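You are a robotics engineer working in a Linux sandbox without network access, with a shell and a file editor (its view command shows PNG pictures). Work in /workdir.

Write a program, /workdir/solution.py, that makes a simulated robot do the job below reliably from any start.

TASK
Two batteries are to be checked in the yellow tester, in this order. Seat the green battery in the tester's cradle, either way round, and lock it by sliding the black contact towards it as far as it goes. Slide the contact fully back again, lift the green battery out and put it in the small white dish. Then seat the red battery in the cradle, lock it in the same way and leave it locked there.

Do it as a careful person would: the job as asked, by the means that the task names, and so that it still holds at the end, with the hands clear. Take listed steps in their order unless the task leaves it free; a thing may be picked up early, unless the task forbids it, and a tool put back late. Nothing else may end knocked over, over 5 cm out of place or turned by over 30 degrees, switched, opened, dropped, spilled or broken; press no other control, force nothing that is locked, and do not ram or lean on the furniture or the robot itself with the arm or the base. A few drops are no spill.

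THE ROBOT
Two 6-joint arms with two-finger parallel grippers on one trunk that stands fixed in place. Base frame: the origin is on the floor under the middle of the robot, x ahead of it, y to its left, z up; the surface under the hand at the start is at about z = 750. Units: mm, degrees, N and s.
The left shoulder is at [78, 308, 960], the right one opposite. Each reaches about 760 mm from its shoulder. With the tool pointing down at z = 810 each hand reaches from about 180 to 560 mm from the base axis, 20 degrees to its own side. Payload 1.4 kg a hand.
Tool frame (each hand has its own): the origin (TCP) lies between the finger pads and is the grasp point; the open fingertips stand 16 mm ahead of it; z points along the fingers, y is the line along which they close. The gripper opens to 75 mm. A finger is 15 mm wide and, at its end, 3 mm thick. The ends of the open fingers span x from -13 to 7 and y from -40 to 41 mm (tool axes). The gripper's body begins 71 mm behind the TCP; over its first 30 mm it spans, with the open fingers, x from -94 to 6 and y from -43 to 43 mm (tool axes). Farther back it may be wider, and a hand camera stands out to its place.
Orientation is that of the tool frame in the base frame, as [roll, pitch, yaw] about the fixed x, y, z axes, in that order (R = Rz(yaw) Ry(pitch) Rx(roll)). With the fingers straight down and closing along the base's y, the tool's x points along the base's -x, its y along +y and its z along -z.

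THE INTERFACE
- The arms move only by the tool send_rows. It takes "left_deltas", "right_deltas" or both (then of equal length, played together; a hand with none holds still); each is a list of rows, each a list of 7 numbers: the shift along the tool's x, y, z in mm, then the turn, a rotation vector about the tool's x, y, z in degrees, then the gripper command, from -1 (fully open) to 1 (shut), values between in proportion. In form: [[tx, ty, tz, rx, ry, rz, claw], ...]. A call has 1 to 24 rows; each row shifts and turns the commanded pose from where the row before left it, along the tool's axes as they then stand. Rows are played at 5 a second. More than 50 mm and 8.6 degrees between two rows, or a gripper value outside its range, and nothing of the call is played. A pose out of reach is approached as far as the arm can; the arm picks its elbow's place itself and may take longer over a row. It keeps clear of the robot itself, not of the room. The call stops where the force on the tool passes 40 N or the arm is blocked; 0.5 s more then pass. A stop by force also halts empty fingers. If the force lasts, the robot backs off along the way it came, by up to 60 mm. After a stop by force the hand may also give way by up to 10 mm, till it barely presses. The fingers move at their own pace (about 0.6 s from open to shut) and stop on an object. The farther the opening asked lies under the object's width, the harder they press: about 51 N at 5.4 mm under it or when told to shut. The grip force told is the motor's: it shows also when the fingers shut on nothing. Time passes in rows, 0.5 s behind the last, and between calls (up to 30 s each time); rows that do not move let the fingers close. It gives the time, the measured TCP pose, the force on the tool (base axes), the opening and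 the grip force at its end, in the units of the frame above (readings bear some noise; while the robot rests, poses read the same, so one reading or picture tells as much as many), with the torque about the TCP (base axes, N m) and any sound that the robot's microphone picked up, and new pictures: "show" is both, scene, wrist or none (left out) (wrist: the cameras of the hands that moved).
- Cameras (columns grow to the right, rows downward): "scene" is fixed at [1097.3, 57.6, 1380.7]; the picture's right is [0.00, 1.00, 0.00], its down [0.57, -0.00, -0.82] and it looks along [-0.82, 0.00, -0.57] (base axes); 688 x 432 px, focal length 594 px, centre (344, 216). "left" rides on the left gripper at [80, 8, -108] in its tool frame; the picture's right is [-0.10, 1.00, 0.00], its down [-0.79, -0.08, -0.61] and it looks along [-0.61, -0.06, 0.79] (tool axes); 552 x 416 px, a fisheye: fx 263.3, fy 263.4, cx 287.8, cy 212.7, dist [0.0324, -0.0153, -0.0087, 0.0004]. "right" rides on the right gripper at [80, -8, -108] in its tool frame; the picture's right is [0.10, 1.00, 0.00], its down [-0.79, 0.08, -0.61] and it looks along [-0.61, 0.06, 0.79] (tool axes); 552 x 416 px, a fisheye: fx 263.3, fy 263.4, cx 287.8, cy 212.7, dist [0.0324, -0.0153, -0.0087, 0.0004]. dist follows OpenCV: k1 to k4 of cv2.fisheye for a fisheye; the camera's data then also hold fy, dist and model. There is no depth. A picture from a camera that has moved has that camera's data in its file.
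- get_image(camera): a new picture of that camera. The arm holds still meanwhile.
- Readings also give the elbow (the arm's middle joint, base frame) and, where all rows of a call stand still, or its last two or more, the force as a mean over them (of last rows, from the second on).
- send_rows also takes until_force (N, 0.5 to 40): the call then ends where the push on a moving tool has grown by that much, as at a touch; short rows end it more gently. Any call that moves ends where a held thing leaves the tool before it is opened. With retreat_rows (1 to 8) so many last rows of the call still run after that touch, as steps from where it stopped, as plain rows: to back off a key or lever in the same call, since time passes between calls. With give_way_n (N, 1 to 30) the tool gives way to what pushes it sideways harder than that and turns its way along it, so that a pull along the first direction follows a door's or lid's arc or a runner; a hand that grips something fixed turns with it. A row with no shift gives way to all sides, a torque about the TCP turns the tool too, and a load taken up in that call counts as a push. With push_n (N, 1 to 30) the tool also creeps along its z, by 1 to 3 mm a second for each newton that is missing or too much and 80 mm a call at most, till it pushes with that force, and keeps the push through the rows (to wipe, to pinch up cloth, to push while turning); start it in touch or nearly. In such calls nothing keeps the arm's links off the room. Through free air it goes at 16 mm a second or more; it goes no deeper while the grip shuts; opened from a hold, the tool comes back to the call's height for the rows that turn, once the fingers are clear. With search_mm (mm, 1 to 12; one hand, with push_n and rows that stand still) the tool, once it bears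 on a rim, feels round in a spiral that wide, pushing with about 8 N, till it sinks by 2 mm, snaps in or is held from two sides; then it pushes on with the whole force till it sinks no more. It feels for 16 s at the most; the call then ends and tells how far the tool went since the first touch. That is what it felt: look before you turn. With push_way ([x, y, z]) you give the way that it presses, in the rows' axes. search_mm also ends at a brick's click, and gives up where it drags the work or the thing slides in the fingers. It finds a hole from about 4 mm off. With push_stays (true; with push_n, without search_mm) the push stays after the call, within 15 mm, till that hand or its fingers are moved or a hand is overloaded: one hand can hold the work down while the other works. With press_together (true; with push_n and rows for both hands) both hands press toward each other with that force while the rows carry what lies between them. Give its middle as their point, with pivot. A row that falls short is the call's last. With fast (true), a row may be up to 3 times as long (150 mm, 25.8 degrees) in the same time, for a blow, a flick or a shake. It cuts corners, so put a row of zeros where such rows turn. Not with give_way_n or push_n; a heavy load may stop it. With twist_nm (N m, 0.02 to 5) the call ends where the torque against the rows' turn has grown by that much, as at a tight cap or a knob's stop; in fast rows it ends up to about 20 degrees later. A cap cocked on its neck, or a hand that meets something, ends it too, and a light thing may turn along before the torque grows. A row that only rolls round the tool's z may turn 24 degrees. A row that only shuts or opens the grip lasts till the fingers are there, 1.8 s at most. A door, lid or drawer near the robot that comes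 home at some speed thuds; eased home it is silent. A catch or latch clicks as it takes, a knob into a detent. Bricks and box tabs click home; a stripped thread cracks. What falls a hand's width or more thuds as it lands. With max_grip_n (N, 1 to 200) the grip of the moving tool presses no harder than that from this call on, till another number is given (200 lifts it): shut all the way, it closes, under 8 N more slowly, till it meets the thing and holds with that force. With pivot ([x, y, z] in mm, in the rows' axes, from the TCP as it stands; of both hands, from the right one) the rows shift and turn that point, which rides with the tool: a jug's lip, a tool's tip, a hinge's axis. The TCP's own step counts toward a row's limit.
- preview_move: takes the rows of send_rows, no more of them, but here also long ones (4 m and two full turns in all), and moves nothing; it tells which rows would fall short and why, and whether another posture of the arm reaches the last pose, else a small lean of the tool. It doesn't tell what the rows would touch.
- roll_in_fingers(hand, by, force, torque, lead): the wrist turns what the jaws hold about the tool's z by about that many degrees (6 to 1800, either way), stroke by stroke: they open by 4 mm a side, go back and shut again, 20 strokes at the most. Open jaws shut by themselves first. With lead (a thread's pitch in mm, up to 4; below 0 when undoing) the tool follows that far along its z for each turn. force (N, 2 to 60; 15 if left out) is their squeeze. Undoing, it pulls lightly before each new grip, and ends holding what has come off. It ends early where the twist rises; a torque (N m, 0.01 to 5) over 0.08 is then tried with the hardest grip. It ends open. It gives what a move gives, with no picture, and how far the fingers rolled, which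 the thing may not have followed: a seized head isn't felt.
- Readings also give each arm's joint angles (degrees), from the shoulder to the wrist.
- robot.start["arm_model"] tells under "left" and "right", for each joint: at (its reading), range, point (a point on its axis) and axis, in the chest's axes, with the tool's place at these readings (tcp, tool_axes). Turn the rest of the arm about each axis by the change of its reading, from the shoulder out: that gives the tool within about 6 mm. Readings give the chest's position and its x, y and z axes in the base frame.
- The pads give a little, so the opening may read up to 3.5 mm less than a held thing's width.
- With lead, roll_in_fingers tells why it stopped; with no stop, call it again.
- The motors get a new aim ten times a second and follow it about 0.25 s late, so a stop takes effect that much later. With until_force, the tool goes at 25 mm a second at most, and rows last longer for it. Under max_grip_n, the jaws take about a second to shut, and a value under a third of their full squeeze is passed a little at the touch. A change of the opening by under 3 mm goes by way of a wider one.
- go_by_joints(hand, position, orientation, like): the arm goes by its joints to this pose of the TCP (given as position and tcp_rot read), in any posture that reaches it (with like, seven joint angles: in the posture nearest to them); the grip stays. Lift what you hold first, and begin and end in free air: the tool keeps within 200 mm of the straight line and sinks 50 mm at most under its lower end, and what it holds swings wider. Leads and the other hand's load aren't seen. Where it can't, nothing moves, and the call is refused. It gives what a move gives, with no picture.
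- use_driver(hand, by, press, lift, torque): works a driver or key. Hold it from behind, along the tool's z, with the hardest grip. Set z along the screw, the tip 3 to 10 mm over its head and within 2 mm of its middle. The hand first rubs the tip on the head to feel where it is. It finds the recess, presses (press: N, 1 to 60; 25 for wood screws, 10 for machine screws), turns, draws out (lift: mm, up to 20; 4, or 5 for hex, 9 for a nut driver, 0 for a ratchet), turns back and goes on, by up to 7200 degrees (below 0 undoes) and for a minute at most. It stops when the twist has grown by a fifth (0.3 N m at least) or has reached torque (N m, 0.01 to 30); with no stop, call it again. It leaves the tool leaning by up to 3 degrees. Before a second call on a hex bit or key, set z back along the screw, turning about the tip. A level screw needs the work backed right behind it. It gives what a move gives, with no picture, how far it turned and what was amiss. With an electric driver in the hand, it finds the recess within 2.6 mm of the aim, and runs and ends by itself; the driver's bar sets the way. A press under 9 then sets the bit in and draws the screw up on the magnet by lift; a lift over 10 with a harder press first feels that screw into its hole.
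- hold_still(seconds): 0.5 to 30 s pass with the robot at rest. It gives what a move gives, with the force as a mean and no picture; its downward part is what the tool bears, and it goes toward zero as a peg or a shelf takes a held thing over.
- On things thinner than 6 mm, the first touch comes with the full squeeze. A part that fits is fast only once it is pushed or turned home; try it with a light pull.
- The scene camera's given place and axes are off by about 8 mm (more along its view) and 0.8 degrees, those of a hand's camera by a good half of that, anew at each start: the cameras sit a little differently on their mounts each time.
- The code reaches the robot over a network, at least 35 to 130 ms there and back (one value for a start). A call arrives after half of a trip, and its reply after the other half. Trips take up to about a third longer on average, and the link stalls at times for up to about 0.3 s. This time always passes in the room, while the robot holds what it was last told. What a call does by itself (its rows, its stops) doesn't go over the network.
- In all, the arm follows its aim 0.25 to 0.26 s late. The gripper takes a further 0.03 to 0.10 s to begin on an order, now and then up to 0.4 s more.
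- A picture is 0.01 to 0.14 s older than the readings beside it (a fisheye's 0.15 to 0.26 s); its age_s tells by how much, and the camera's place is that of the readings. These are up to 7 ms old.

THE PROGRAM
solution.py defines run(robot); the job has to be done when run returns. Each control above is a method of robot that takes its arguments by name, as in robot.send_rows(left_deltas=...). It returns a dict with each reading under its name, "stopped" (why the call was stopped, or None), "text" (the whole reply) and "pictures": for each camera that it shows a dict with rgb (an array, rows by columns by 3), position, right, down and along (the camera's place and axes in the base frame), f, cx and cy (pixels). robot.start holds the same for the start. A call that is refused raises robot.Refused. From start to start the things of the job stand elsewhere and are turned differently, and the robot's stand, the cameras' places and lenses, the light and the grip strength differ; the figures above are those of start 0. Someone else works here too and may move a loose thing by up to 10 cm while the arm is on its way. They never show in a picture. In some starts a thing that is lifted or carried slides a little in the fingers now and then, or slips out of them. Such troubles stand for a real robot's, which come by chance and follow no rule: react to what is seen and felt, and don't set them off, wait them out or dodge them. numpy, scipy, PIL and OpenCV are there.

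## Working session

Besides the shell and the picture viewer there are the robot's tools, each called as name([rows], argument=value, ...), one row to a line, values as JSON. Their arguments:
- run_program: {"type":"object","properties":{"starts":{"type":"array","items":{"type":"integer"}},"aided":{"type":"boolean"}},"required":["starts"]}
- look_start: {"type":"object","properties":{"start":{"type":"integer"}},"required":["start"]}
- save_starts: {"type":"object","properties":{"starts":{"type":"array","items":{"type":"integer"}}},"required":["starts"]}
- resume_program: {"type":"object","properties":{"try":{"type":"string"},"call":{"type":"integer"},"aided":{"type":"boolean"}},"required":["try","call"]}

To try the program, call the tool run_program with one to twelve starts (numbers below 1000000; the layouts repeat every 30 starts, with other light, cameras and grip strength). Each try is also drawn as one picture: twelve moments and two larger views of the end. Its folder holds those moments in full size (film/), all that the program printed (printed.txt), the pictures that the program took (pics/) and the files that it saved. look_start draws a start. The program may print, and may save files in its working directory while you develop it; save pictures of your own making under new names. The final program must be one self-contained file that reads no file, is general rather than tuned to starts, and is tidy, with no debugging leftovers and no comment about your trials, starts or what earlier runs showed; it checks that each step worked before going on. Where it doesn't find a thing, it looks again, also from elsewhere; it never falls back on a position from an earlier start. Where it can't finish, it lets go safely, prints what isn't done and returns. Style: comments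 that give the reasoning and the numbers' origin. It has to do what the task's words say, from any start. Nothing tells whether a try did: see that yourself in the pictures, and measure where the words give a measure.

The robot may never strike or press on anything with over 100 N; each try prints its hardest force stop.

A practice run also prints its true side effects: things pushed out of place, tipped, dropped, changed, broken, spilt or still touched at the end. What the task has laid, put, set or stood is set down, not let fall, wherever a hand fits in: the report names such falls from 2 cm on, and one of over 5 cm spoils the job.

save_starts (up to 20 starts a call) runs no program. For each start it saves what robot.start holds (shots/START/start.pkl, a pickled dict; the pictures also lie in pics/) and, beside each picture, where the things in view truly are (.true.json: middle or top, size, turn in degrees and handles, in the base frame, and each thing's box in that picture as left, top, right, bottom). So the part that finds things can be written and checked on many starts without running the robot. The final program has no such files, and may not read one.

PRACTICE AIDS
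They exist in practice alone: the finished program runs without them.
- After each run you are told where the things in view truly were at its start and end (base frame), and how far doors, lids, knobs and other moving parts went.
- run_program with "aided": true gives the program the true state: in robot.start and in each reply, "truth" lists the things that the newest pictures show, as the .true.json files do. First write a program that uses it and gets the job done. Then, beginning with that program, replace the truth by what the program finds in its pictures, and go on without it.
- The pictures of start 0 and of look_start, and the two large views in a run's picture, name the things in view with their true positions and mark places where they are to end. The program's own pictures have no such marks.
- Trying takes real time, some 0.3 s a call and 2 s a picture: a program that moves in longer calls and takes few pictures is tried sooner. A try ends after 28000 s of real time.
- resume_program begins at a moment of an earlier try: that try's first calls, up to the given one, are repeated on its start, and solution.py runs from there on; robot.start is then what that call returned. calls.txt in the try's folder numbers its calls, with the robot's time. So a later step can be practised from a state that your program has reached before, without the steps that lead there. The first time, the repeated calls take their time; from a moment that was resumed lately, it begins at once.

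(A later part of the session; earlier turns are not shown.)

```bash
cd /workdir; cat src/c_arm.py; cat mk.sh
```

```text
# ---------------------------------------------------------------- the arms

class Chain:
    """An arm's kinematics, from the robot's own model, with the fingertips as its end."""

    def __init__(self, start, side):
        model = start["arm_model"][side]
        chest, axes = np.array(start["chest position"]), np.array(start["chest axes"])
        self.used = np.linalg.norm(model["axis"], axis=1) > 0.5
        self.home = np.array(model["at"])[self.used]
        self.limits = np.array(model["range"])[self.used]
        self.points = np.array(model["point"])[self.used] @ axes + chest
        self.axes = unit(np.array(model["axis"])[self.used] @ axes)
        self.rot = Rotation.from_matrix((np.array(model["tool_axes"]) @ axes).T).as_matrix()
        self.tip = np.array(model["tcp"]) @ axes + chest + TIP_AHEAD * self.rot[:, 2]

    def forward(self, joints):
        """The fingertips' pose, and the Jacobian per degree with 1 degree counted as 4 mm."""
        rot, shift, points, axes = np.eye(3), np.zeros(3), [], []
        for point, axis, step in zip(self.points, self.axes, turn(self.axes * (joints - self.home)[:, None])):
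            points.append(rot @ point + shift)
            axes.append(rot @ axis)
            shift, rot = shift + rot @ (point - step @ point), rot @ step
        tip, axes = rot @ self.tip + shift, np.array(axes)
        return tip, rot @ self.rot, np.vstack([np.radians(np.cross(axes, tip - points)).T, 4 * axes.T])

    def inverse(self, tip, rot, seed, margin=1.0):
        """Joint angles for a pose, at least margin degrees from their ends, or None."""
        joints = np.array(seed, float)
        for _ in range(40):
            at, turned, jacobian = self.forward(joints)
            miss = np.concatenate([tip - at, 4 * rotvec_of(rot @ turned.T)])
            if np.linalg.norm(miss) < 0.05:
                joints[-1] = wrap(joints[-1])
                inside = (joints > self.limits[:, 0] + margin) & (joints < self.limits[:, 1] - margin)
                return joints if inside.all() else None
            step = np.linalg.solve(jacobian.T @ jacobian + 0.005 * np.eye(6), jacobian.T @ miss)
            joints += step * min(1, 25 / np.abs(step).max())
            joints[2] = np.clip(joints[2], 8, 170)  # keeps the elbow up
        return None


class Arm:
    """Moves the middle between one hand's fingertips to true poses, and looks with that hand."""

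    # Friction holds each joint back by about this many degrees behind its command (measured
    # by moving to and fro), so the command is led by as much in the direction of travel.
    SLACK = np.array([0.15, 0.8, 0.45, 0.28, 0.3, 0.33])

    def __init__(self, robot, side):
        self.robot, self.side = robot, side
        self.chain = Chain(robot.start, side)
        # What the readings lack to the truth: a height and a lean, both learnt from the tester.
        self.error_shift, self.error_rot = np.zeros(3), np.eye(3)
        self.levelled = False
        self.note(robot.start)
        # Joint angles: goal is where the last move was to end, aim the command that led it.
        self.goal = self.aim = self.joints
        self.opening_asked = self.opening
        picture = robot.start["pictures"][side]
        given = View(picture)
        self.given_mount = local(self.pose, given.eye), self.rot.T @ given.rot
        self.mount, self.mount_support = self.given_mount, 0.0
        self.calibrate(picture)

    def note(self, reply):
        self.read_rot = Rotation.from_euler("xyz", reply[f"{self.side}_tcp_rot"], degrees=True).as_matrix()
        self.read_tip = np.array(reply[f"{self.side}_position"]) + TIP_AHEAD * self.read_rot[:, 2]
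        self.opening = reply[f"{self.side}_gripper_width"]
        # The pose is read more finely than the joints.
        coarse = np.array(reply[f"{self.side}_joint angles"])[self.chain.used]
        fine = self.chain.inverse(self.read_tip, self.read_rot, coarse, margin=-5)
        self.joints = coarse if fine is None else fine

    @property
    def tip(self):
        return self.read_tip + self.error_shift

    @property
    def rot(self):
        return self.error_rot @ self.read_rot

    @property
    def pose(self):
        return self.tip, self.rot

    @property
    def sole(self):
        """The height of the fingertips' lowest corner."""
        return self.tip[2] - 0.7 - TIP_HALF_WIDTH * abs(self.rot[2, 0])

    def calibrate(self, picture):
        """Find how the camera sits on the hand from where the fingers show in its picture."""
        view = View(picture, self.given_mount)
        outline = finger_outline(self.opening)
        # The guess turns about the camera, which sits off by some 3.5 mm and 0.3 degrees.
        outline = outline._replace(points=outline.points - TIP_AHEAD * Z - view.eye)
        fit = fit_outline(view, darkness(view.rgb), lambda *_: outline, (view.eye, np.eye(3)),
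                          [3.5, 3.5, 3.5, 0.3, 0.3, 0.3, 0], (14, 10, 6, 3, 2, 2), 12)
        if fit.support > self.mount_support:
            self.mount = view.eye + local(fit, view.eye), fit.rot.T @ view.rot
            self.mount_support = fit.support

    def picture(self):
        return self.robot.get_image(camera=self.side)["pictures"][self.side]

    def view(self, picture):
        view = View(picture, (place(self.pose, self.mount[0]), self.rot @ self.mount[1]))
        # Each finger as two convex pieces, and the gripper's body behind them (tool axes).
        root = np.array([[7, 36, -72], [7, 0, -72], [-75, 0, -66]])
        pieces = [(piece + self.opening / 2 * Y) * [1, side, 1] for side in (-1, 1)
                  for piece in (FINGER[1:], np.vstack([FINGER[[0, 1, 5]], root]))]
        pieces.append([[x, y, -68] for x in (-94, 8) for y in range(-60, 61, 20)]
                      + [[30, -40, -94], [30, 40, -94]])
        for piece in pieces:
            view.hide(place(self.pose, piece - TIP_AHEAD * Z))
        return view

    def level(self, tester):
        """Learn the readings' error from the tester, which stands flat; gives its true pose."""
        lean = turn(np.degrees(np.cross(tester.rot[:, 2], Z)))
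        origin = self.tip + lean @ (tester.position - self.tip)
        lift = (DECK_Z - origin[2]) * Z
        self.error_rot, self.error_shift = lean @ self.error_rot, self.error_shift + lift
        self.levelled = True
        return origin + lift, upright(heading(lean @ tester.rot[:, 0]))

    def solve(self, tip, rot, margin=1.0):
        """Joint angles for a true pose, or None."""
        return self.chain.inverse(tip - self.error_shift, self.error_rot.T @ rot, self.joints, margin)

    def move(self, tip, rot=None, opening=None, pace=25.0):
        """Go straight through free air to a pose, pace mm a row."""
        first, last = self.joints, self.solve(tip, self.rot if rot is None else rot)
        lead = self.glide(first, last, pace, opening)
        # In free air the joints lag by friction alone, which tells where the robot's own
        # command lies and keeps the reckoned one from drifting away from it.
        moved = np.abs(self.joints - first) > 1.0
        likely = np.where(moved, lead, np.clip(self.aim - self.joints, -self.SLACK, self.SLACK))
        self.aim = self.aim + 0.25 * (self.joints + likely - self.aim)

    def push(self, shift, pace=4.0):
        """Shift the last move's goal. What stops the hand is pressed with 0.35 N for each mm."""
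        tip, rot, _ = self.chain.forward(self.goal)
        self.glide(self.goal, self.chain.inverse(tip + shift, rot, self.goal), pace)

    def glide(self, first, last, pace, opening=None):
        """Lead the joints from first to last, the fingertips going straight; gives the lead."""
        if last is None:
            raise Trouble(f"the {self.side} hand cannot reach that far")
        start, end = self.chain.forward(first)[0], self.chain.forward(last)[0]
        count = 2 + int(1.3 * max(np.linalg.norm(end - start) / pace, np.abs(last - first).max() / 5))
        lead = np.clip(self.aim - first, -self.SLACK, self.SLACK)
        self.goal, aims = first, []
        for share in np.arange(1, count + 1) / count:
            share -= 0.05 * np.sin(2 * np.pi * share)  # a soft start and end
            # The joints' own way decides which way round the wrist turns.
            between = first + share * (last - first)
            straight = self.chain.inverse(start + share * (end - start),
                                          self.chain.forward(between)[1], between)
            before, self.goal = self.goal, between if straight is None else straight
            lead = np.clip(lead + 10 * (self.goal - before), -self.SLACK, self.SLACK)
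            aims.append(self.goal + lead)
        self.play(aims, opening)
        return lead

    def play(self, aims, opening=None):
        """Send joint commands as rows."""
        if opening is not None:
            self.opening_asked = opening
        claw = float(np.clip(1 - 2 * self.opening_asked / FULL_OPENING, -1, 1))
        rows = [[*row, claw] for start, end in zip([self.aim] + aims, aims)
                for row in self.rows_between(start, end)]
        self.aim = aims[-1]
        for k in range(0, len(rows), 24):
            reply = self.robot.send_rows(**{f"{self.side}_deltas": rows[k:k + 24]})
            self.note(reply)
            if reply["stopped"] or any("out of reach" in key for key in reply):
                self.goal = self.aim = self.joints
                raise Trouble(f"the {self.side} arm's move ended early: {reply['stopped'] or 'out of reach'}")

    def rows_between(self, start, end):
        """One row from one joint command to the next, or several if that would be too long."""
        (tip, rot, _), (new_tip, new_rot, _) = self.chain.forward(start), self.chain.forward(end)
        shift = (new_tip - tip - TIP_AHEAD * (new_rot - rot)[:, 2]) @ rot
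        twist = rotvec_of(rot.T @ new_rot)
        if np.linalg.norm(shift) < 45 and np.linalg.norm(twist) < 8:
            return [shift.tolist() + twist.tolist()]
        middle = (start + end) / 2
        return self.rows_between(start, middle) + self.rows_between(middle, end)

    def settle(self, tip, rot, opening=None, pace=8.0):
        """Move to a pose and, if friction left the hand beside it, nudge it the rest."""
        for _ in range(3):
            self.move(tip, rot, opening, pace)
            miss = np.linalg.norm((tip - self.tip) * [1, 1, 0.6])
            if miss < 2.0:
                return
            if miss > 7.0:
                raise HeldUp(f"the {self.side} hand is held up")
            pace = 1.5

    def touch(self, point, rot):
        """Go down through a point until the hand is held up, then stop pressing."""
        self.glide(self.joints, self.solve(point - 8 * Z, rot), 4.0)
        for _ in range(4):
            # In free air the hand ends within 2.5 mm of its goal.
            if self.read_tip[2] - self.chain.forward(self.goal)[0][2] > 4.5:
                break
            self.push(-6 * Z)
        self.ease()

    def ease(self):
        """Take the push off whatever is touched, by commanding the joints to where they are."""
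        self.play([(self.aim + self.joints) / 2, self.joints])
        self.goal = self.aim

    def set_opening(self, opening):
        self.play([self.aim] * 3, opening)


cat src/a_head.py src/b_vision.py src/c_arm.py src/d_job.py > /tmp/final.py
if [ "$1" = final ]; then cp /tmp/final.py solution.py; else cat /tmp/final.py dev/log.py > solution.py; fi
python -c "import ast;ast.parse(open('solution.py').read())"
```

```bash
cd /workdir; sed -n 1,330p src/d_job.py
```

```text
# ---------------------------------------------------------------- the job

def posture(arm, point, yaws, pitch=10.0, penalty=lambda rot: 0):
    """The best orientation for working at a point, with its cost (infinite if out of reach).

    The hand should lean by about pitch, which lifts the gripper's body clear of what stands at
    the back of the bench. The camera should be on the robot's side, the wrist should turn
    little, and the elbow should be well bent. Costs count like degrees of unwanted lean.
    """
    present = heading(arm.rot[:, 0])
    options = []
    for yaw, lean, roll in product(yaws, range(-10, 41, 5), range(-20, 21, 5)):
        cost = (abs(lean - pitch) + 2 * max(-lean, 0) + 1.5 * abs(roll)
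                + 30 * max(np.cos(np.radians(yaw)), 0) + abs(wrap(yaw - present)) / 30)
        if cost < 70:
            rot = tool_rotation(yaw, lean, roll)
            options.append((cost + penalty(rot), rot))
    best = np.inf, None
    for cost, rot in sorted(options, key=cost_of):
        if cost >= best[0]:
            break
        low = arm.solve(point, rot, margin=5)
        high = None if low is None else arm.solve(point + 50 * Z, rot, margin=3)
        if high is not None:
            best = min(best, (cost + max(0, 45 - min(low[2], high[2])), rot), key=cost_of)
    return best


def cost_of(option):
    return option[0]


def reaching(arm, option):
    """The orientation of a posture that has to exist."""
    if option[1] is None:
        raise Trouble(f"the {arm.side} hand cannot reach the place")
    return option[1]


def along(axis):
    """Both yaws that put the fingers on either side of this axis."""
    return heading(axis), heading(-axis)


def standing(view, fit, height):
    """A fit put flat at a known height: its distance is the least sure of its measures."""
    return view.slid_to(fit.position, height), upright(heading(fit.rot[:, 0]))


def pitch_of(rot):
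    return -np.degrees(np.arcsin(rot[2, 0]))


class Job:
    """The steps of the job. Each raises Trouble if it fails, and can then be begun again."""

    # What is carried clears the contact, the highest thing in the work area, by 12 mm.
    CLEAR_Z = DECK_Z + SLIDER[1, 2] + 12
    LOOK_Z = BENCH_Z + 120

    def __init__(self, robot):
        self.robot = robot
        self.arms = Arm(robot, "right"), Arm(robot, "left")
        self.arm = None       # the one at work
        self.parked = set()
        self.colour = None    # of the battery in hand
        self.held = None      # that battery's pose in the hand
        self.seated = None    # the colour of the battery in the cradle
        self.contact = 0.0    # how far the contact stood from its back stop when last seen
        self.snags = []       # where the fingertips were held up on their way to a battery
        # Where each thing was sought in vain, and its pose when last seen (None if it is lost).
        self.misses = {name: [] for name in ("tester", "dish", "green", "red")}
        scene = View(robot.start["pictures"]["scene"])
        self.known = {name: self.search(scene, name) for name in self.misses}

    # ------------------------------------------------------------ looking

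    def look(self):
        return self.arm.view(self.arm.picture())

    def search(self, view, name):
        """Look for a thing anywhere in a view, but for places where it was twice sought in vain."""
        if name == "tester":
            fit = find_tester(view)
            poses = [standing(view, fit, DECK_Z)] if fit else []
        elif name == "dish":
            fit = find_dish(view)
            poses = [standing(view, fit, BENCH_Z)] if fit else []
        else:
            poses = battery_patches(view, name)
        for pose in poses:
            if sum(np.linalg.norm(pose[0] - miss) < 30 for miss in self.misses[name]) < 2:
                return pose
        return None

    def lookouts(self):
        """Views of the bench: from where the hand is, from the scene camera, from all along it."""
        if self.arm:
            self.rise(self.LOOK_Z)
            yield self.look()
            if not self.held:
                self.park(self.arm)
        yield View(self.robot.get_image(camera="scene")["pictures"]["scene"])
        for y, x in product((-150, 50, -320, 250), (360, 460)):
            arm = self.arm if self.held else self.arms[y > 0]
            point = np.array([x, y, self.LOOK_Z])
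            rot = posture(arm, point, (150, 180, 210))[1]
            if rot is not None:
                # Shut fingers hide the least.
                self.travel(arm, point, rot, 0)
                yield self.look()

    def where(self, name):
        """A thing's last seen pose; if it is lost, it is searched for."""
        if self.known[name] is None:
            poses = (self.search(view, name) for view in self.lookouts())
            self.known[name] = next(filter(None, poses), None)
        if self.known[name] is None:
            self.misses[name] = []
            raise self.lost(name)
        return self.known[name]

    def lost(self, name):
        """Forget where a thing is; gives the Trouble to raise."""
        if self.known[name]:
            self.misses[name].append(self.known[name][0])
        self.known[name] = None
        return Trouble(f"cannot see the {name}" + " battery" * (name in ("green", "red")))

    def see_tester(self):
        """Measure the tester with the hand's camera; gives the view."""
        picture = self.arm.picture()
        view = self.arm.view(picture)
        fit = self.arm.levelled and fit_tester(view, self.known["tester"]) or find_tester(view)
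        if not fit:
            raise self.lost("tester")
        self.known["tester"] = self.arm.level(fit)
        return self.arm.view(picture)

    def see_contact(self, view):
        travel = slider_travel(view, self.known["tester"])
        if travel is None:
            raise Trouble("cannot make out the contact")
        self.contact = travel
        return travel

    def see_dish(self):
        """Measure the dish with the hand's camera; gives the view."""
        view = self.look()
        last = self.known["dish"]
        fit = fit_dish(view, last, 0.75) or find_dish(view) or fit_dish(view, last, 0.6)
        if not fit:
            raise self.lost("dish")
        self.known["dish"] = fit.position, upright(heading(fit.rot[:, 0]))
        return view

    def ground(self, point):
        """The height of what a battery at this point lies on."""
        for name, box, height in (("tester", SLAB, DECK_Z), ("dish", DISH, BENCH_Z + DISH_FLOOR)):
            if self.known[name]:
                spot = local(self.known[name], point)[:2]
                if np.all(spot > box[0, :2]) and np.all(spot < box[1, :2]):
                    return height
        return BENCH_Z

    def look_at(self, point):
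        """A view of a point; on the tester, heights are taken from the deck in that same view."""
        return self.see_tester() if self.ground(point) == DECK_Z else self.look()

    def fit_lying(self, colour, view, guess, dip=1.0):
        """A lying battery's pose, or None. It is level within dip unless it is clearly propped up."""
        fit = fit_battery(view, colour, guess, [5, 4, 3, dip, 8])
        if fit.support < 0.7:
            propped = fit_battery(view, colour, guess, [5, 4, 6, 12, 8])
            if propped.support > fit.support + 0.15:
                fit = propped
        if fit.support < 0.55:
            return None
        # On the deck a battery mirrors the yellow and looks thinner, so it seems sunk into it.
        if self.ground(fit.position) == DECK_Z and fit.position[2] < DECK_Z + CELL_RADIUS:
            return view.slid_to(fit.position, DECK_Z + CELL_RADIUS), fit.rot
        return fit.position, fit.rot

    def see_battery(self, colour, view):
        """Find a lying battery afresh in a hand's view, nearest to where it was last seen."""
        last = self.known[colour][0]
        if self.ground(last) == DECK_Z:
            view.hide(place(self.known["tester"], corners(SLIDER + self.contact * Y)))
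        for top, rot in sorted(battery_patches(view, colour), key=lambda pose: np.linalg.norm(pose[0] - last)):
            floor = self.ground(view.slid_to(top, DECK_Z + 2 * CELL_RADIUS))
            middle = view.slid_to(top, floor + 2 * CELL_RADIUS) - CELL_RADIUS * Z
            battery = self.fit_lying(colour, view, (middle - SLEEVE.mean() * rot[:, 0], rot))
            if battery:
                self.known[colour] = cap_first(view, battery)
                return self.known[colour]
        raise self.lost(colour)

    def see_held(self, view):
        """Measure how the battery sits in the fingers, where it may slide or slip out."""
        self.check_grip()
        arm, (middle, axes) = self.arm, self.held_pose()
        best = None
        for slid in (0, -8, 8, -16, 16):
            fit = fit_battery(view, self.colour, (middle + slid * axes[:, 0], axes), [5, 0.7, 1.5, 3, 1.5])
            # The fingers hide the flanks, and glare may hide one rim: the other one is enough.
            if fit.support > (best.support + 0.15 if best else 0.35):
                best = fit
            if fit.support > 0.7:
                break
        if best:
            self.held = local(arm.pose, best.position), arm.rot.T @ best.rot

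    def held_pose(self):
        return place(self.arm.pose, self.held[0]), self.arm.rot @ self.held[1]

    def level_pitch(self):
        """The hand's pitch at which the battery in it lies level."""
        axis = self.held[1][:, 0]
        return np.degrees(np.arctan(-axis[2] / axis[0]))

    def overhang(self):
        """How far the battery in hand reaches below the fingertips."""
        if not self.held:
            return 0.0
        return max(0.0, self.arm.tip[2] + CELL_RADIUS - place(self.held_pose(), CELL_ENDS)[:, 2].min())

    # ------------------------------------------------------------ moving

    def above(self, point):
        return at_height(point, self.CLEAR_Z + self.overhang())

    def rise(self, height=0.0):
        """Straight up out of the work, and on to a height if the arm can."""
        arm = self.arm
        if arm.tip[2] < self.above(arm.tip)[2] - 4:
            arm.move(self.above(arm.tip), pace=10)
        if arm.tip[2] < height - 10:
            point = arm.tip + (height - arm.tip[2]) * Z
            rot = posture(arm, point, [heading(arm.rot[:, 0])], pitch_of(arm.rot))[1]
            if rot is not None:
                arm.move(point, rot)

    def park(self, arm):
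        """Beside the work area, out of the other arm's way and of the scene camera's sight."""
        if arm is self.arm:
            self.rise(self.LOOK_Z - 30)
        arm.move(np.array([300, 420 if arm.side == "left" else -420, BENCH_Z + 150]), tool_rotation(180))
        self.parked.add(arm)
        if arm is self.arm:
            self.arm = None

    def travel(self, arm, point, rot, opening=None):
        """Bring a hand to a point above the work, with the other one parked."""
        for other in self.arms:
            if other is not arm and other not in self.parked:
                self.park(other)
        self.arm = arm
        self.parked.discard(arm)
        self.rise()
        arm.move(point, rot, opening)

    def posture_at(self, name, arm, pitch=10.0):
        """For a battery that lies along the cradle, or along a side or a diagonal of the dish."""
        position, axes = self.where(name)
        step = 180 if name == "tester" else 45
        return posture(arm, position, heading(axes[:, 1]) + np.arange(0, 360, step), pitch)

    def orient(self, arm):
        """A hand's first look at the tester, from high enough for any error of the readings."""
        if not arm.levelled:
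            rot = reaching(arm, self.posture_at("tester", arm))
            point = self.known["tester"][0] - 100 * rot[:, 2] / -rot[2, 2]
            rot = reaching(arm, posture(arm, point, [heading(rot[:, 0])], pitch_of(rot)))
            self.travel(arm, point, rot, FULL_OPENING)
            arm.calibrate(arm.picture())
            self.see_tester()

    def hover_at_tester(self, arm, y, opening=None, pitch=10.0):
        """Go above a point of the cradle's axis, following the tester if it has been moved.

        Gives the view from there and the orientation for working there.
        """
        self.orient(arm)
        for _ in range(3):
            rot = reaching(arm, self.posture_at("tester", arm, pitch))
            before = self.known["tester"]
            self.travel(arm, self.above(place(before, y * Y)), rot, opening)
            view = self.see_tester()
            twist = heading(before[1].T @ self.known["tester"][1][:, 0])
            if np.linalg.norm(self.known["tester"][0] - before[0]) < 12 and abs(twist) < 8:
                return view, upright(twist) @ rot
        raise Trouble("the tester does not keep still")

    # ------------------------------------------------------------ picking and placing

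    def holding(self):
        """The fingers read 13 mm on a battery, 14 on the contact, and more with a rail between."""
        return 10.5 < self.arm.opening < 14.7

    def check_grip(self):
        if not self.holding():
            raise Trouble("nothing is in the fingers")

    def choose_hand(self, colour, destination):
        """The hand that best reaches both a battery and its destination, and how it grips.

        It picks at the pitch at which it will set down, so that the battery arrives level.
        """
        for name in ("tester", destination, colour):
            self.where(name)
        middle, axes = self.known[colour]
        best = np.inf, None, None
        for arm in sorted(self.arms, key=lambda arm: arm is not self.arm):
            cost = 0 if self.arm in (arm, None) else 15
            if cost < best[0]:
                there, rot = self.posture_at(destination, arm)
                if cost + there < best[0]:
                    here, rot = posture(arm, middle, along(axes[:, 0]), pitch_of(rot))
                    if cost + there + here < best[0]:
                        best = cost + there + here, arm, rot
        if best[1] is None:
            # Most likely one of the two was mistaken for something else.
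            for name in (colour, destination):
                self.lost(name)
            raise Trouble(f"no hand reaches both the {colour} battery and the {destination}")
        return best[1:]

    def pick_up(self, colour, destination):
        """Pick a battery up from wherever it lies, following it if it has been moved."""
        for _ in range(6):
```

```bash
cd /workdir; sed -n 330,600p src/d_job.py; cat dev/log.py
```

```text
        for _ in range(6):
            arm, rot = self.choose_hand(colour, destination)
            self.orient(arm)
            before = self.known[colour][0]
            self.travel(arm, self.above(before) + 8 * Z, rot, 30)
            view = self.look_at(before)
            battery = middle, axes = self.see_battery(colour, view)
            twist = wrap(heading(axes[:, 0]) - heading(rot[:, 0]), 180)
            if np.linalg.norm((middle - before)[:2]) > 20 or abs(twist) > 12:
                continue
            rot, floor = upright(twist) @ rot, self.ground(middle)
            if self.in_cradle(battery):
                # Opened by 21 mm, the fingertips come down on the rails and not outside them.
                return self.grip_battery(colour, rot, 21, DECK_Z + RAIL_HEIGHT)
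            around = Surroundings(view, battery, floor, self.known["dish"], self.snags)
            if around.room(place((at_height(middle, floor), rot), hand_points(30))) > 2:
                return self.grip_battery(colour, rot, 30, floor)
            self.pull_clear(colour, around)
        raise Trouble(f"cannot get the hand over the {colour} battery")

    def pull_clear(self, colour, around):
        """Move a battery out from beside something, by its sides or its ends, whichever fits."""
        arm, (middle, axes) = self.arm, self.known[colour]
        grips = [(axes[:, 0], 22, shift) for shift in (0, -8, 8, -16, 16)]
        grips += [(axes[:, 1], 60, shift) for shift in (0, -2, 2)]
        options = []
        for way, opening, shift in grips:
            spot, hand = at_height(middle + shift * way, around.floor + 3), hand_points(opening)
            # The hand lands within some 2 mm of its aim, so 5 mm of room are enough.
            cost, rot = posture(arm, spot, along(way), 10,
                                lambda rot: 20 * max(0, 5 - around.room(place((spot, rot), hand))))
            options.append((cost + abs(shift) / 2 + opening / 3, rot, opening, shift * way))
        best = min(options, key=cost_of)
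        rot, (opening, shift) = reaching(arm, best), best[2:]
        self.travel(arm, self.above(middle + shift) + 8 * Z, rot)
        self.see_battery(colour, self.look_at(middle))
        self.shut_on(colour, rot, opening, around.floor, shift)
        if not opening - 12 < arm.opening < opening - 5:
            raise Trouble("nothing is in the fingers")
        # Lifted just over the dish's rim and the tester's edge.
        carry = around.open_place(middle) - at_height(middle, BENCH_Z)
        start, height = arm.tip, arm.tip[2] - around.floor
        arm.move(start + 17 * Z, pace=8)
        arm.move(start + 17 * Z + carry, pace=10)
        arm.touch(at_height(arm.tip, BENCH_Z + height), rot)
        self.known[colour] = at_height(arm.tip - shift, BENCH_Z + CELL_RADIUS), axes
        arm.set_opening(opening)
        self.rise()

    def shut_on(self, colour, rot, opening, floor, shift=0.0):
        """Set the fingertips on the floor on either side of a battery and shut them.

        shift leads from the battery's middle to the grip.
        """
        arm = self.arm

        def see():
            last = self.known[colour]
            battery = self.fit_lying(colour, self.look_at(last[0]), last)
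            if battery:
                ahead, aside, _ = local((arm.tip, upright(heading(arm.rot[:, 0]))), battery[0] + shift)
                if abs(ahead) < 9 and abs(aside) < min(opening / 2 - 5, 10):
                    self.known[colour] = battery
                    return battery[0]
            raise Trouble(f"the {colour} battery is not between the fingers")

        try:
            arm.settle(at_height(self.known[colour][0] + shift, floor + 22), rot, opening)
            arm.touch(at_height(see() + shift, floor), rot)
            if see()[2] + 1 < arm.sole:
                raise HeldUp("the fingers are held up above the battery's middle")
        except HeldUp:
            self.snags += [place(arm.pose, side * opening / 2 * Y) for side in (-1, 1)]
            raise
        arm.set_opening(0)
        self.snags = []

    def grip_battery(self, colour, rot, opening, floor):
        """Grip a battery by its sides and lift it."""
        arm = self.arm
        self.shut_on(colour, rot, opening, floor)
        self.check_grip()
        # Shutting centres the battery and turns it parallel to the pads.
        middle, axes = self.known[colour]
        axis = unit(arm.rot.T @ axes[:, 0] * [1, 0, 1])
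        across = Y * np.sign(np.cross(axis, Y) @ arm.rot[2])
        self.held = (local(arm.pose, middle) * [1, 0, 1],
                     np.column_stack([axis, across, np.cross(axis, across)]))
        self.colour, self.seated = colour, None
        self.rise()
        self.see_held(self.look())

    def lower(self, name, see, view, rot, floor, steps):
        """Set the battery in hand down on the middle of a thing, centring it at each step.

        floor and steps are heights of the battery's underside over the thing's origin. Gives
        where the battery's middle has come to rest, in the thing's frame.
        """
        def spot(height):
            self.see_held(view)
            return self.known[name][0] + (height + CELL_RADIUS) * Z - rot @ self.held[0]

        for height in steps:
            self.arm.settle(spot(height), rot)
            view = see()
        end = spot(floor)
        if np.linalg.norm((end - self.arm.tip)[:2]) > 7:
            raise Trouble(f"the battery is not over its place in the {name}")
        self.arm.touch(end, rot)
        self.see_held(see())
        return local(self.known[name], self.held_pose()[0])

    def release(self, opening):
        self.known[self.colour], self.held = self.held_pose(), None
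        self.arm.set_opening(opening)
        self.rise()

    def in_cradle(self, battery):
        tester = self.known["tester"]
        across, lengthwise, height = local(tester, battery[0])
        return (abs(across) < 3.5 and abs(lengthwise) < 11 and abs(height - CELL_RADIUS) < 4
                and abs(battery[1][:, 0] @ tester[1][:, 1]) > np.cos(np.radians(8)))

    def lying(self, colour, view):
        """A battery's pose with its height and dip left free, to tell if it is propped up."""
        battery = self.see_battery(colour, view)
        return self.fit_lying(colour, view, battery, dip=8) or battery

    def check_in_cradle(self, colour, view):
        if not self.in_cradle(self.lying(colour, view)):
            raise Trouble(f"the {colour} battery does not lie in the cradle")
        self.seated = colour

    def check_in_dish(self, colour):
        """In the white dish the cap hardly shows, so the sleeve is what is checked."""
        battery = self.lying(colour, self.see_dish())
        ends = local(self.known["dish"], place(battery, np.outer(SLEEVE, X)))
        if np.abs(ends[:, :2]).max() > DISH[1, 0] or ends[:, 2].max() > DISH[1, 2] + 4:
            raise Trouble(f"the {colour} battery does not lie in the dish")

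    # ------------------------------------------------------------ the steps

    def seat(self, colour):
        if not self.held:
            if self.contact > 2:
                self.slide(0)
            self.pick_up(colour, "tester")
        view, rot = self.hover_at_tester(self.arm, 0, pitch=self.level_pitch())
        # Centred above the contact's top, and again between the contacts.
        across, lengthwise, height = self.lower("tester", self.see_tester, view, rot, 2, (26, 12))
        # The cradle leaves 7 mm at either end, and a battery rolls in from the rails' edges.
        # The fingertips stop on the rails, which keeps it some 6 mm up.
        if abs(across) > 4.5 or abs(lengthwise) > 7 or height > CELL_RADIUS + 10:
            raise Trouble("the battery did not go down into the cradle")
        # Opened while they bear on the rails, the fingertips could slip down outside them.
        self.arm.push(2 * Z)
        self.release(20)
        self.check_in_cradle(colour, self.see_tester())

    def slide(self, goal):
        """Slide the contact to one of its stops and see that it stays there."""
        def effort(arm):
            # The contact shows best to a camera on its own side.
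            cost, rot = self.posture_at("tester", arm)
            return cost + 40 * (rot is not None and rot[:, 0] @ self.known["tester"][1][:, 1] > 0)

        arm = min(self.arms, key=effort)
        view, rot = self.hover_at_tester(arm, -25, opening=30)
        # The contact's upper half is gripped, a little to its back, clear of the battery.
        grip = np.array([0, SLIDER[:, 1].mean() + self.see_contact(view) - 1, 14])
        for lift in (18, 0):
            arm.settle(place(self.known["tester"], grip + lift * Z), rot)
            self.see_tester()
        if np.abs(local(self.known["tester"], arm.tip) - grip).max() > 5:
            raise Trouble("the fingers are not at the contact")
        arm.set_opening(0)
        self.check_grip()
        # The tester is light and loose: pressed down with some 3 N, it keeps its place.
        arm.ease()
        arm.push(-8 * Z)
        way = 1 if goal else -1
        for _ in range(6):
            before = self.contact
            arm.push((goal - before + 3 * way) * self.known["tester"][1][:, 1])
            # The picture reads the travel to 1 mm; at the stop a further push gains nothing.
            if way * (self.see_contact(self.see_tester()) - before) < 0.5 and way * (goal - self.contact) < 1.5:
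                break
        arm.ease()
        arm.set_opening(30)
        self.rise()
        if way * (goal - self.see_contact(self.see_tester())) > 1.5:
            raise Trouble("the contact is not at its stop")

    def seat_and_lock(self, colour):
        if self.seated != colour:
            self.seat(colour)
        self.slide(SLIDER_TRAVEL)
        # From above the cradle's middle the fingers hide nothing of the display.
        view, _ = self.hover_at_tester(self.arm, 5)
        # Glare may wash the digits out; then the battery itself must show in its place.
        if not shows_reading(view, self.known["tester"]):
            self.seated = None
            self.check_in_cradle(colour, view)

    def put_in_dish(self, colour):
        if not self.held:
            self.pick_up(colour, "dish")
        for _ in range(3):
            rot = reaching(self.arm, self.posture_at("dish", self.arm, self.level_pitch()))
            before = self.known["dish"][0]
            self.travel(self.arm, self.above(before), rot)
            view = self.see_dish()
            if np.linalg.norm((self.known["dish"][0] - before)[:2]) < 25:
                break
        middle = self.lower("dish", self.see_dish, view, rot, DISH_FLOOR, [22])
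        if np.abs(middle[:2]).max() > 12 or middle[2] > DISH_FLOOR + CELL_RADIUS + 8:
            raise Trouble("the battery did not go down into the dish")
        self.release(24)
        self.check_in_dish(colour)

    # ------------------------------------------------------------ when a step fails

    def recover(self):
        """Get the hand free, keeping a battery only if it is still in the fingers."""
        arm = self.arm
        if arm:
            arm.ease()
            if self.held and not self.holding():
                self.known[self.colour] = self.held = None
            elif not self.held and arm.opening_asked == 0:
                arm.set_opening(min(arm.opening + 9, FULL_OPENING))
            self.rise()

    def finish(self):
        """Set down what is still held, and take the hand away."""
        self.recover()
        if self.held:
            arm = self.arm
            arm.touch(at_height(arm.tip, self.ground(arm.tip) + self.overhang()), arm.rot)
            self.release(24)
        if self.arm:
            self.park(self.arm)


def run(robot):
    job = Job(robot)
    steps = [("seat and lock the green battery", job.seat_and_lock, "green"),
             ("slide the contact back", job.slide, 0),
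             ("put the green battery in the dish", job.put_in_dish, "green"),
             ("seat and lock the red battery", job.seat_and_lock, "red")]
    failures = 0
    while steps and failures < 8:
        name, step, argument = steps[0]
        try:
            if failures:
                job.recover()
            step(argument)
            steps, failures = steps[1:], 0
        except (Trouble, robot.Refused) as trouble:
            print(f"{name}: {trouble}")
            failures += 1
    try:
        job.finish()
    except (Trouble, robot.Refused) as trouble:
        print(f"take the hands away: {trouble}")
    print("Not done: " + "; ".join(step[0] for step in steps) if steps else "Done.")


import pickle, traceback, time
np.set_printoptions(precision=1, suppress=True, linewidth=200)
class Log:
    def __init__(s,robot):
        s.r=robot; s.start=robot.start; s.Refused=robot.Refused; s.log=[('start',{},robot.start)]; s.state={}; s.job=None
    def __getattr__(s,n):
        f=getattr(s.r,n)
        def g(**k):
            o=f(**k); s.log.append((n,k,o))
            if n=='get_image' and s.job:
                j=s.job;s.state[len(s.log)-1]=dict(known={a:(None if b is None else tuple(b[:2])) for a,b in j.known.items()},held=j.held,colour=j.colour,contact=j.contact,arms={a.side:(a.error_shift.copy(),a.error_rot.copy(),a.mount) for a in j.arms})
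            return o
        return g
    def save(s):
        pickle.dump(s.log,open('log.pkl','wb'));pickle.dump(s.state,open('state.pkl','wb'));open('trace.txt','w').write('\n'.join(TR)+'\n')
TR=[];RB=[None]
def tr(*a): TR.append(f'{len(RB[0].log)-1:3d} '+' '.join(str(round(float(x),2)) if isinstance(x,(float,np.floating)) else str(x) for x in a))
_print=print
def print(*a): _print(f'[{len(RB[0].log)-1}]',*a); tr('>>>>',*a)
_glide=Arm.glide
def glide(s,first,last,pace,opening=None):
    try: return _glide(s,first,last,pace,opening)
    finally:
        if last is not None:
            t,r,_=s.chain.forward(last);o=RB[0].log[-1][2]
            tr('   ',s.side[0],'to',t+s.error_shift,'err',s.read_tip-t,'rot',rotvec_of(s.read_rot@r.T),'w',s.opening,'t',o.get('time_s'),{k:v for k,v in o.items() if 'sound' in k or 'hear' in k} or '')
Arm.glide=glide
def wrapfit(name):
    f=globals()[name]
    def g(*a,**k):
        r=f(*a,**k)
        if isinstance(r,Fit): tr(name,r.position,'yaw',round(heading(r.rot[:,0]),1),'dip',round(pitch_of(r.rot),1),'sup',r.support,'seen',r.seen)
        elif name=='posture': pass
        else: tr(name,r if r is None or np.isscalar(r) else [x[0] for x in r] if isinstance(r,list) else (r[0],round(heading(r[1][:,0]))))
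        return r
    globals()[name]=g
for _n in ('fit_tester','fit_battery','fit_dish','slider_travel','find_dish','battery_patches','cap_first','shows_reading'): wrapfit(_n)
def wrapm(name):
    f=getattr(Job,name)
    def g(s,*a,**k):
        RB[0].job=s
        if not name.startswith('see') and name!='travel': tr('==',name,[x for x in a if isinstance(x,(str,int,float))])
        r=f(s,*a,**k)
        if name=='see_tester': tr('  tip in T',local(s.known['tester'],s.arm.tip),'err',s.arm.error_shift[2],rotvec_of(s.arm.error_rot))
        if name=='see_held': tr('  held',s.held[0],s.held[1][:,0].round(2).tolist())
        if name=='travel': a=s.arm;tr('  posture yaw',round(heading(a.rot[:,0])),'pitch',round(pitch_of(a.rot)),'roll',round(np.degrees(a.rot[2,1])),'q',a.joints.round())
        return r
    setattr(Job,name,g)
for _n in ('seat','slide','put_in_dish','pick_up','grip_battery','pull_clear','shut_on','release','recover','see_tester','see_held','travel'): wrapm(_n)
_run=run
def run(robot):
    robot=RB[0]=Log(robot)
    try: _run(robot)
    except Exception: _print(traceback.format_exc())
    finally: robot.save()
```

```bash
cd /workdir; ls runs; ls runs/019* ; cat dev/dump.py; cat dev/zoom.py; for s in 251 257 287; do echo == $s; d=$(ls -d runs/019*/*$s* 2>/dev/null | head -1); echo $d; done
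```

```text
003_start0
004_start0
005_start0
006_start0
007_start1
007_start12
007_start17
007_start22
007_start25
007_start4
008_start12
008_start2
008_start3
008_start5
008_start6
008_start7
009_start10
009_start11
009_start13
009_start14
009_start3
009_start7
009_start8
009_start9
010_start15
010_start16
010_start18
010_start19
010_start20
010_start21
010_start23
010_start24
010_start26
010_start27
010_start28
010_start29
011_start15
011_start20
011_start24
012_start107
012_start41
012_start50
012_start65
012_start78
012_start92
018_start210
018_start256
018_start265
018_start65
019_start215
019_start251
019_start257
019_start265
019_start287
019_start65
runs/019_start215:
calls.txt
film
film.png
log.pkl
pics
printed.txt
solution.py
state.pkl
trace.txt

runs/019_start251:
calls.txt
film
film.png
log.pkl
pics
printed.txt
solution.py
state.pkl
trace.txt

runs/019_start257:
calls.txt
film
film.png
log.pkl
pics
printed.txt
solution.py
state.pkl
trace.txt

runs/019_start265:
calls.txt
film
film.png
log.pkl
pics
printed.txt
solution.py
state.pkl
trace.txt

runs/019_start287:
calls.txt
film
film.png
log.pkl
pics
printed.txt
solution.py
state.pkl
trace.txt

runs/019_start65:
calls.txt
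film
film.png
log.pkl
pics
printed.txt
solution.py
state.pkl
trace.txt
import sys,pickle,os,cv2,numpy as np
run=sys.argv[1];log=pickle.load(open(f'runs/{run}/log.pkl','rb'))
out=sys.argv[2];cols=int(sys.argv[3]);sc=float(sys.argv[4]);ims=[]
for k in map(int,sys.argv[5:]):
    for c,p in log[k][2].get('pictures',{}).items():
        im=cv2.resize(p['rgb'][...,::-1],(int(552*sc),int(416*sc)),interpolation=cv2.INTER_CUBIC if sc>1 else cv2.INTER_AREA)
        cv2.putText(im,f'{k}',(4,16),0,0.6,(0,255,255),2);ims.append(im)
while len(ims)%cols: ims.append(ims[0]*0)
cv2.imwrite(out,np.vstack([np.hstack(ims[i:i+cols]) for i in range(0,len(ims),cols)]))
import sys,pickle,cv2,numpy as np
# RUN x0 y0 w h scale cols calls...
run=sys.argv[1];x0,y0,w,h,sc,cols=map(int,sys.argv[2:8]);log=pickle.load(open(f'runs/{run}/log.pkl','rb'));ims=[]
for k in map(int,sys.argv[8:]):
    for c,p in log[k][2].get('pictures',{}).items():
        im=cv2.resize(p['rgb'][y0:y0+h,x0:x0+w,::-1],None,fx=sc,fy=sc,interpolation=cv2.INTER_CUBIC)
        cv2.putText(im,f'{k}',(4,16),0,0.6,(0,255,255),2);ims.append(im)
while len(ims)%cols: ims.append(ims[0]*0)
cv2.imwrite('/tmp/m.png',np.vstack([np.hstack(ims[i:i+cols]) for i in range(0,len(ims),cols)]))
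== 251

== 257

== 287
```

```bash
cd /workdir; for s in 251 257 287; do echo == $s; cat runs/019_start$s/printed.txt | head -20; grep -n "fit_tester" runs/019_start$s/trace.txt | head -30; done
```

```text
== 251
[5] seat and lock the green battery: cannot see the tester
[14] seat and lock the green battery: cannot see the tester
[38] seat and lock the green battery: cannot see the tester
[47] seat and lock the green battery: cannot see the tester
[56] seat and lock the green battery: cannot see the tester
[80] seat and lock the green battery: cannot see the tester
[89] seat and lock the green battery: cannot see the tester
[98] seat and lock the green battery: cannot see the tester
[101] Not done: seat and lock the green battery; slide the contact back; put the green battery in the dish; seat and lock the red battery
1:  0 fit_tester [480.6 -58.4 770.8] yaw 0.7 dip -0.1 sup 0.98 seen 1.0
2:  0 fit_tester [508.2 -65.2 769.5] yaw -179.0 dip 0.5 sup 0.69 seen 1.0
12:  5 fit_tester None
13:  5 fit_tester None
18:  7 fit_tester None
19:  7 fit_tester None
21: 10 fit_tester [480.5 -59.  770.5] yaw 0.6 dip 0.4 sup 0.98 seen 1.0
22: 10 fit_tester [508.  -66.1 768.9] yaw -179.1 dip -0.0 sup 0.7 seen 1.0
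25: 14 fit_tester None
26: 14 fit_tester None
31: 16 fit_tester None
32: 16 fit_tester None
34: 19 fit_tester [480.5 -58.9 770.7] yaw 0.6 dip 0.4 sup 0.98 seen 1.0
35: 19 fit_tester [508. -66. 769.] yaw -179.0 dip 0.1 sup 0.7 seen 1.0
38: 21 fit_tester [476.5 -44.  773.8] yaw -1.7 dip -3.3 sup 0.92 seen 0.94
39: 21 fit_tester [504.4 -50.8 775.4] yaw 178.3 dip 3.6 sup 0.68 seen 0.94
42: 23 fit_tester [479.3 -43.8 768.5] yaw -1.7 dip -2.6 sup 1.0 seen 1.0
43: 23 fit_tester [507.1 -50.7 769.9] yaw 178.2 dip 2.7 sup 0.72 seen 1.0
47: 26 fit_tester [463.7 -58.2 767.6] yaw -1.5 dip -0.9 sup 0.94 seen 1.0
48: 26 fit_tester [491.3 -65.  768.5] yaw 178.6 dip 1.0 sup 0.73 seen 1.0
51: 28 fit_tester [466.5 -51.  767.3] yaw -1.5 dip -1.5 sup 1.0 seen 1.0
52: 28 fit_tester [494.2 -57.8 768.2] yaw 178.5 dip 1.5 sup 0.73 seen 1.0
56: 31 fit_tester [478.3 -57.8 766.8] yaw -1.5 dip -2.8 sup 0.81 seen 1.0
57: 31 fit_tester [505.9 -64.8 768.6] yaw 178.4 dip 2.8 sup 0.67 seen 1.0
60: 33 fit_tester [482.8 -52.8 760. ] yaw -1.1 dip -2.7 sup 0.89 seen 1.0
61: 33 fit_tester [510.5 -59.8 761.9] yaw 178.7 dip 2.7 sup 0.68 seen 1.0
65: 36 fit_tester [457.1 -48.1 771.4] yaw -1.5 dip -0.4 sup 0.84 seen 1.0
66: 36 fit_tester [484.6 -54.2 772.1] yaw 178.4 dip 0.4 sup 0.68 seen 1.0
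69: 38 fit_tester [463.8 -46.5 769.1] yaw -3.2 dip 0.8 sup 0.66 seen 1.0
70: 38 fit_tester None
== 257
[21] seat and lock the green battery: cannot see the tester
[32] seat and lock the green battery: cannot see the tester
[49] seat and lock the green battery: cannot see the tester
[60] seat and lock the green battery: cannot see the tester
[68] seat and lock the green battery: cannot see the tester
[85] seat and lock the green battery: cannot see the tester
[96] seat and lock the green battery: cannot see the tester
[104] seat and lock the green battery: cannot see the tester
[113] Not done: seat and lock the green battery; slide the contact back; put the green battery in the dish; seat and lock the red battery
1:  0 fit_tester [431.7 -46.6 784.7] yaw 0.4 dip -0.5 sup 0.8 seen 1.0
2:  0 fit_tester [459.8 -52.4 785. ] yaw -179.7 dip 0.4 sup 0.66 seen 1.0
12:  5 fit_tester [421.8 -49.1 765.7] yaw 1.1 dip -0.6 sup 0.9 seen 1.0
13:  5 fit_tester [450.  -54.5 765.9] yaw -178.9 dip 0.1 sup 0.66 seen 1.0
32: 17 fit_tester [420.2 -51.6 764.1] yaw 1.4 dip -0.1 sup 0.74 seen 0.95
41: 19 fit_tester [422.1 -49.1 763.8] yaw 1.8 dip -0.1 sup 0.69 seen 0.92
50: 21 fit_tester None
56: 25 fit_tester [421.3 -48.9 765.6] yaw 1.5 dip 0.1 sup 0.95 seen 1.0
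57: 25 fit_tester [449.5 -54.1 765.4] yaw -178.5 dip -0.6 sup 0.66 seen 1.0
60: 27 fit_tester [419.8 -51.  763.4] yaw 1.4 dip 0.0 sup 0.71 seen 0.95
70: 30 fit_tester [422.1 -48.9 764.7] yaw 1.7 dip -0.0 sup 0.66 seen 0.91
79: 32 fit_tester None
85: 36 fit_tester [421.6 -48.4 764.9] yaw 1.6 dip 0.3 sup 0.94 seen 1.0
86: 36 fit_tester [449.9 -53.6 764.4] yaw -178.5 dip -1.2 sup 0.67 seen 1.0
87: 37 fit_tester [431.2 -50.3 780.4] yaw 0.5 dip -0.3 sup 0.87 seen 1.0
88: 37 fit_tester None
91: 39 fit_tester [418.1 -52.  766.3] yaw 2.0 dip -0.8 sup 0.99 seen 1.0
92: 39 fit_tester [446.3 -57.  766.8] yaw -177.9 dip 0.9 sup 0.72 seen 1.0
97: 43 fit_tester [422.8 -43.5 763.8] yaw 1.4 dip -0.6 sup 0.72 seen 0.62
98: 43 fit_tester None
101: 45 fit_tester [425.3 -47.4 761.7] yaw 1.6 dip -0.7 sup 0.97 seen 1.0
102: 45 fit_tester [453.5 -52.4 762.1] yaw -178.4 dip 0.3 sup 0.69 seen 1.0
112: 54 fit_tester [417.9 -53.2 765.4] yaw 1.8 dip -0.7 sup 0.99 seen 1.0
113: 54 fit_tester [446.1 -58.3 765.9] yaw -178.1 dip 0.8 sup 0.72 seen 1.0
116: 56 fit_tester [421.6 -49.1 764.3] yaw 1.6 dip -0.0 sup 0.78 seen 0.99
125: 58 fit_tester [422.1 -48.8 763.8] yaw 1.6 dip -0.0 sup 0.68 seen 0.91
134: 60 fit_tester None
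140: 64 fit_tester [420.5 -49.  764.6] yaw 1.5 dip 0.6 sup 0.94 seen 1.0
141: 64 fit_tester [448.8 -54.2 764. ] yaw -178.6 dip -1.6 sup 0.66 seen 1.0
144: 66 fit_tester [419.7 -50.5 763.2] yaw 1.4 dip -0.0 sup 0.72 seen 0.95
== 287
[28] seat and lock the green battery: the green battery does not lie in the cradle
[52] seat and lock the green battery: the green battery does not lie in the cradle
[76] seat and lock the green battery: the green battery does not lie in the cradle
[97] seat and lock the green battery: the battery did not go down into the cradle
[107] seat and lock the green battery: the battery is not over its place in the tester
[117] seat and lock the green battery: cannot see the tester
[128] seat and lock the green battery: cannot see the tester
[145] seat and lock the green battery: cannot see the tester
[153] Not done: seat and lock the green battery; slide the contact back; put the green battery in the dish; seat and lock the red battery
1:  0 fit_tester [417.5 -55.7 755.6] yaw -0.6 dip 0.7 sup 0.98 seen 1.0
2:  0 fit_tester [444.1 -63.9 752.7] yaw -179.8 dip 0.3 sup 0.72 seen 1.0
12:  5 fit_tester [422.  -48.2 766.8] yaw 0.9 dip -0.4 sup 0.96 seen 1.0
13:  5 fit_tester [450.1 -53.7 766.9] yaw -179.1 dip 0.2 sup 0.68 seen 1.0
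31: 17 fit_tester [420.4 -51.3 764.5] yaw 0.9 dip -0.1 sup 0.95 seen 0.92
40: 19 fit_tester [421.3 -49.4 763.3] yaw 1.1 dip -0.1 sup 0.92 seen 0.91
49: 21 fit_tester [421.6 -48.3 761.9] yaw 1.2 dip -0.0 sup 0.9 seen 0.88
54: 24 fit_tester [420.9 -49.5 765.5] yaw 1.2 dip -0.1 sup 0.91 seen 0.83
65: 28 fit_tester [421.7 -49.1 764.6] yaw 1.2 dip -0.0 sup 0.94 seen 0.9
77: 31 fit_tester [420.3 -50.4 764. ] yaw 1.0 dip -0.0 sup 0.91 seen 0.95
85: 33 fit_tester [420.  -50.1 763.8] yaw 0.8 dip -0.1 sup 0.92 seen 0.85
89: 36 fit_tester [422.4 -50.6 764.8] yaw 1.1 dip -0.2 sup 0.93 seen 0.81
101: 41 fit_tester [421.7 -48.8 763.9] yaw 1.3 dip -0.0 sup 0.93 seen 0.91
108: 43 fit_tester [421.3 -48.8 763.3] yaw 1.2 dip 0.0 sup 0.97 seen 0.89
113: 45 fit_tester [420.3 -49.8 763.6] yaw 1.2 dip 0.0 sup 0.94 seen 0.88
122: 48 fit_tester [420.  -50.8 764.6] yaw 1.0 dip -0.1 sup 0.93 seen 0.84
129: 52 fit_tester [420.2 -50.5 764.5] yaw 1.1 dip 0.1 sup 0.96 seen 0.91
141: 55 fit_tester [419.9 -50.3 763.7] yaw 0.9 dip 0.0 sup 0.92 seen 0.91
149: 57 fit_tester [419.9 -50.3 763.7] yaw 0.9 dip 0.0 sup 0.94 seen 0.86
154: 60 fit_tester [420.1 -50.6 764.2] yaw 0.9 dip -0.0 sup 0.94 seen 0.82
167: 65 fit_tester [419.8 -50.4 764.9] yaw 0.7 dip 0.0 sup 0.97 seen 0.9
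172: 67 fit_tester [420.5 -50.2 763.6] yaw 0.8 dip 0.0 sup 0.95 seen 0.87
181: 69 fit_tester [420.1 -50.3 763.4] yaw 0.8 dip -0.0 sup 0.96 seen 0.84
186: 72 fit_tester [420.9 -50.2 764.8] yaw 0.9 dip -0.1 sup 0.96 seen 0.81
197: 76 fit_tester [421.8 -48.9 764.2] yaw 1.1 dip -0.0 sup 0.93 seen 0.89
209: 79 fit_tester [421.6 -48.7 762.9] yaw 1.1 dip 0.0 sup 0.91 seen 0.91
218: 82 fit_tester [421.8 -48.3 764. ] yaw 1.0 dip 0.0 sup 0.93 seen 0.86
222: 85 fit_tester [421.5 -49.2 764.1] yaw 1.0 dip -0.0 sup 0.92 seen 0.84
231: 90 fit_tester [420.8 -50.1 765.2] yaw 0.7 dip 0.1 sup 0.96 seen 0.89
236: 92 fit_tester [420.6 -50.6 763.1] yaw 0.6 dip 0.0 sup 0.96 seen 0.88
```

```bash
cd /workdir; python dev/dump.py 019_start251 /tmp/a.png 3 0.7 5 14 38 ; python dev/dump.py 019_start257 /tmp/b.png 3 0.7 5 19 21; python dev/dump.py 019_start287 /tmp/c.png 3 0.7 17 24 28; python -c "
import cv2,numpy as np
cv2.imwrite('/tmp/m.png',np.vstack([cv2.imread(f'/tmp/{k}.png') for k in 'abc']))"
```

```text
(no output)
```

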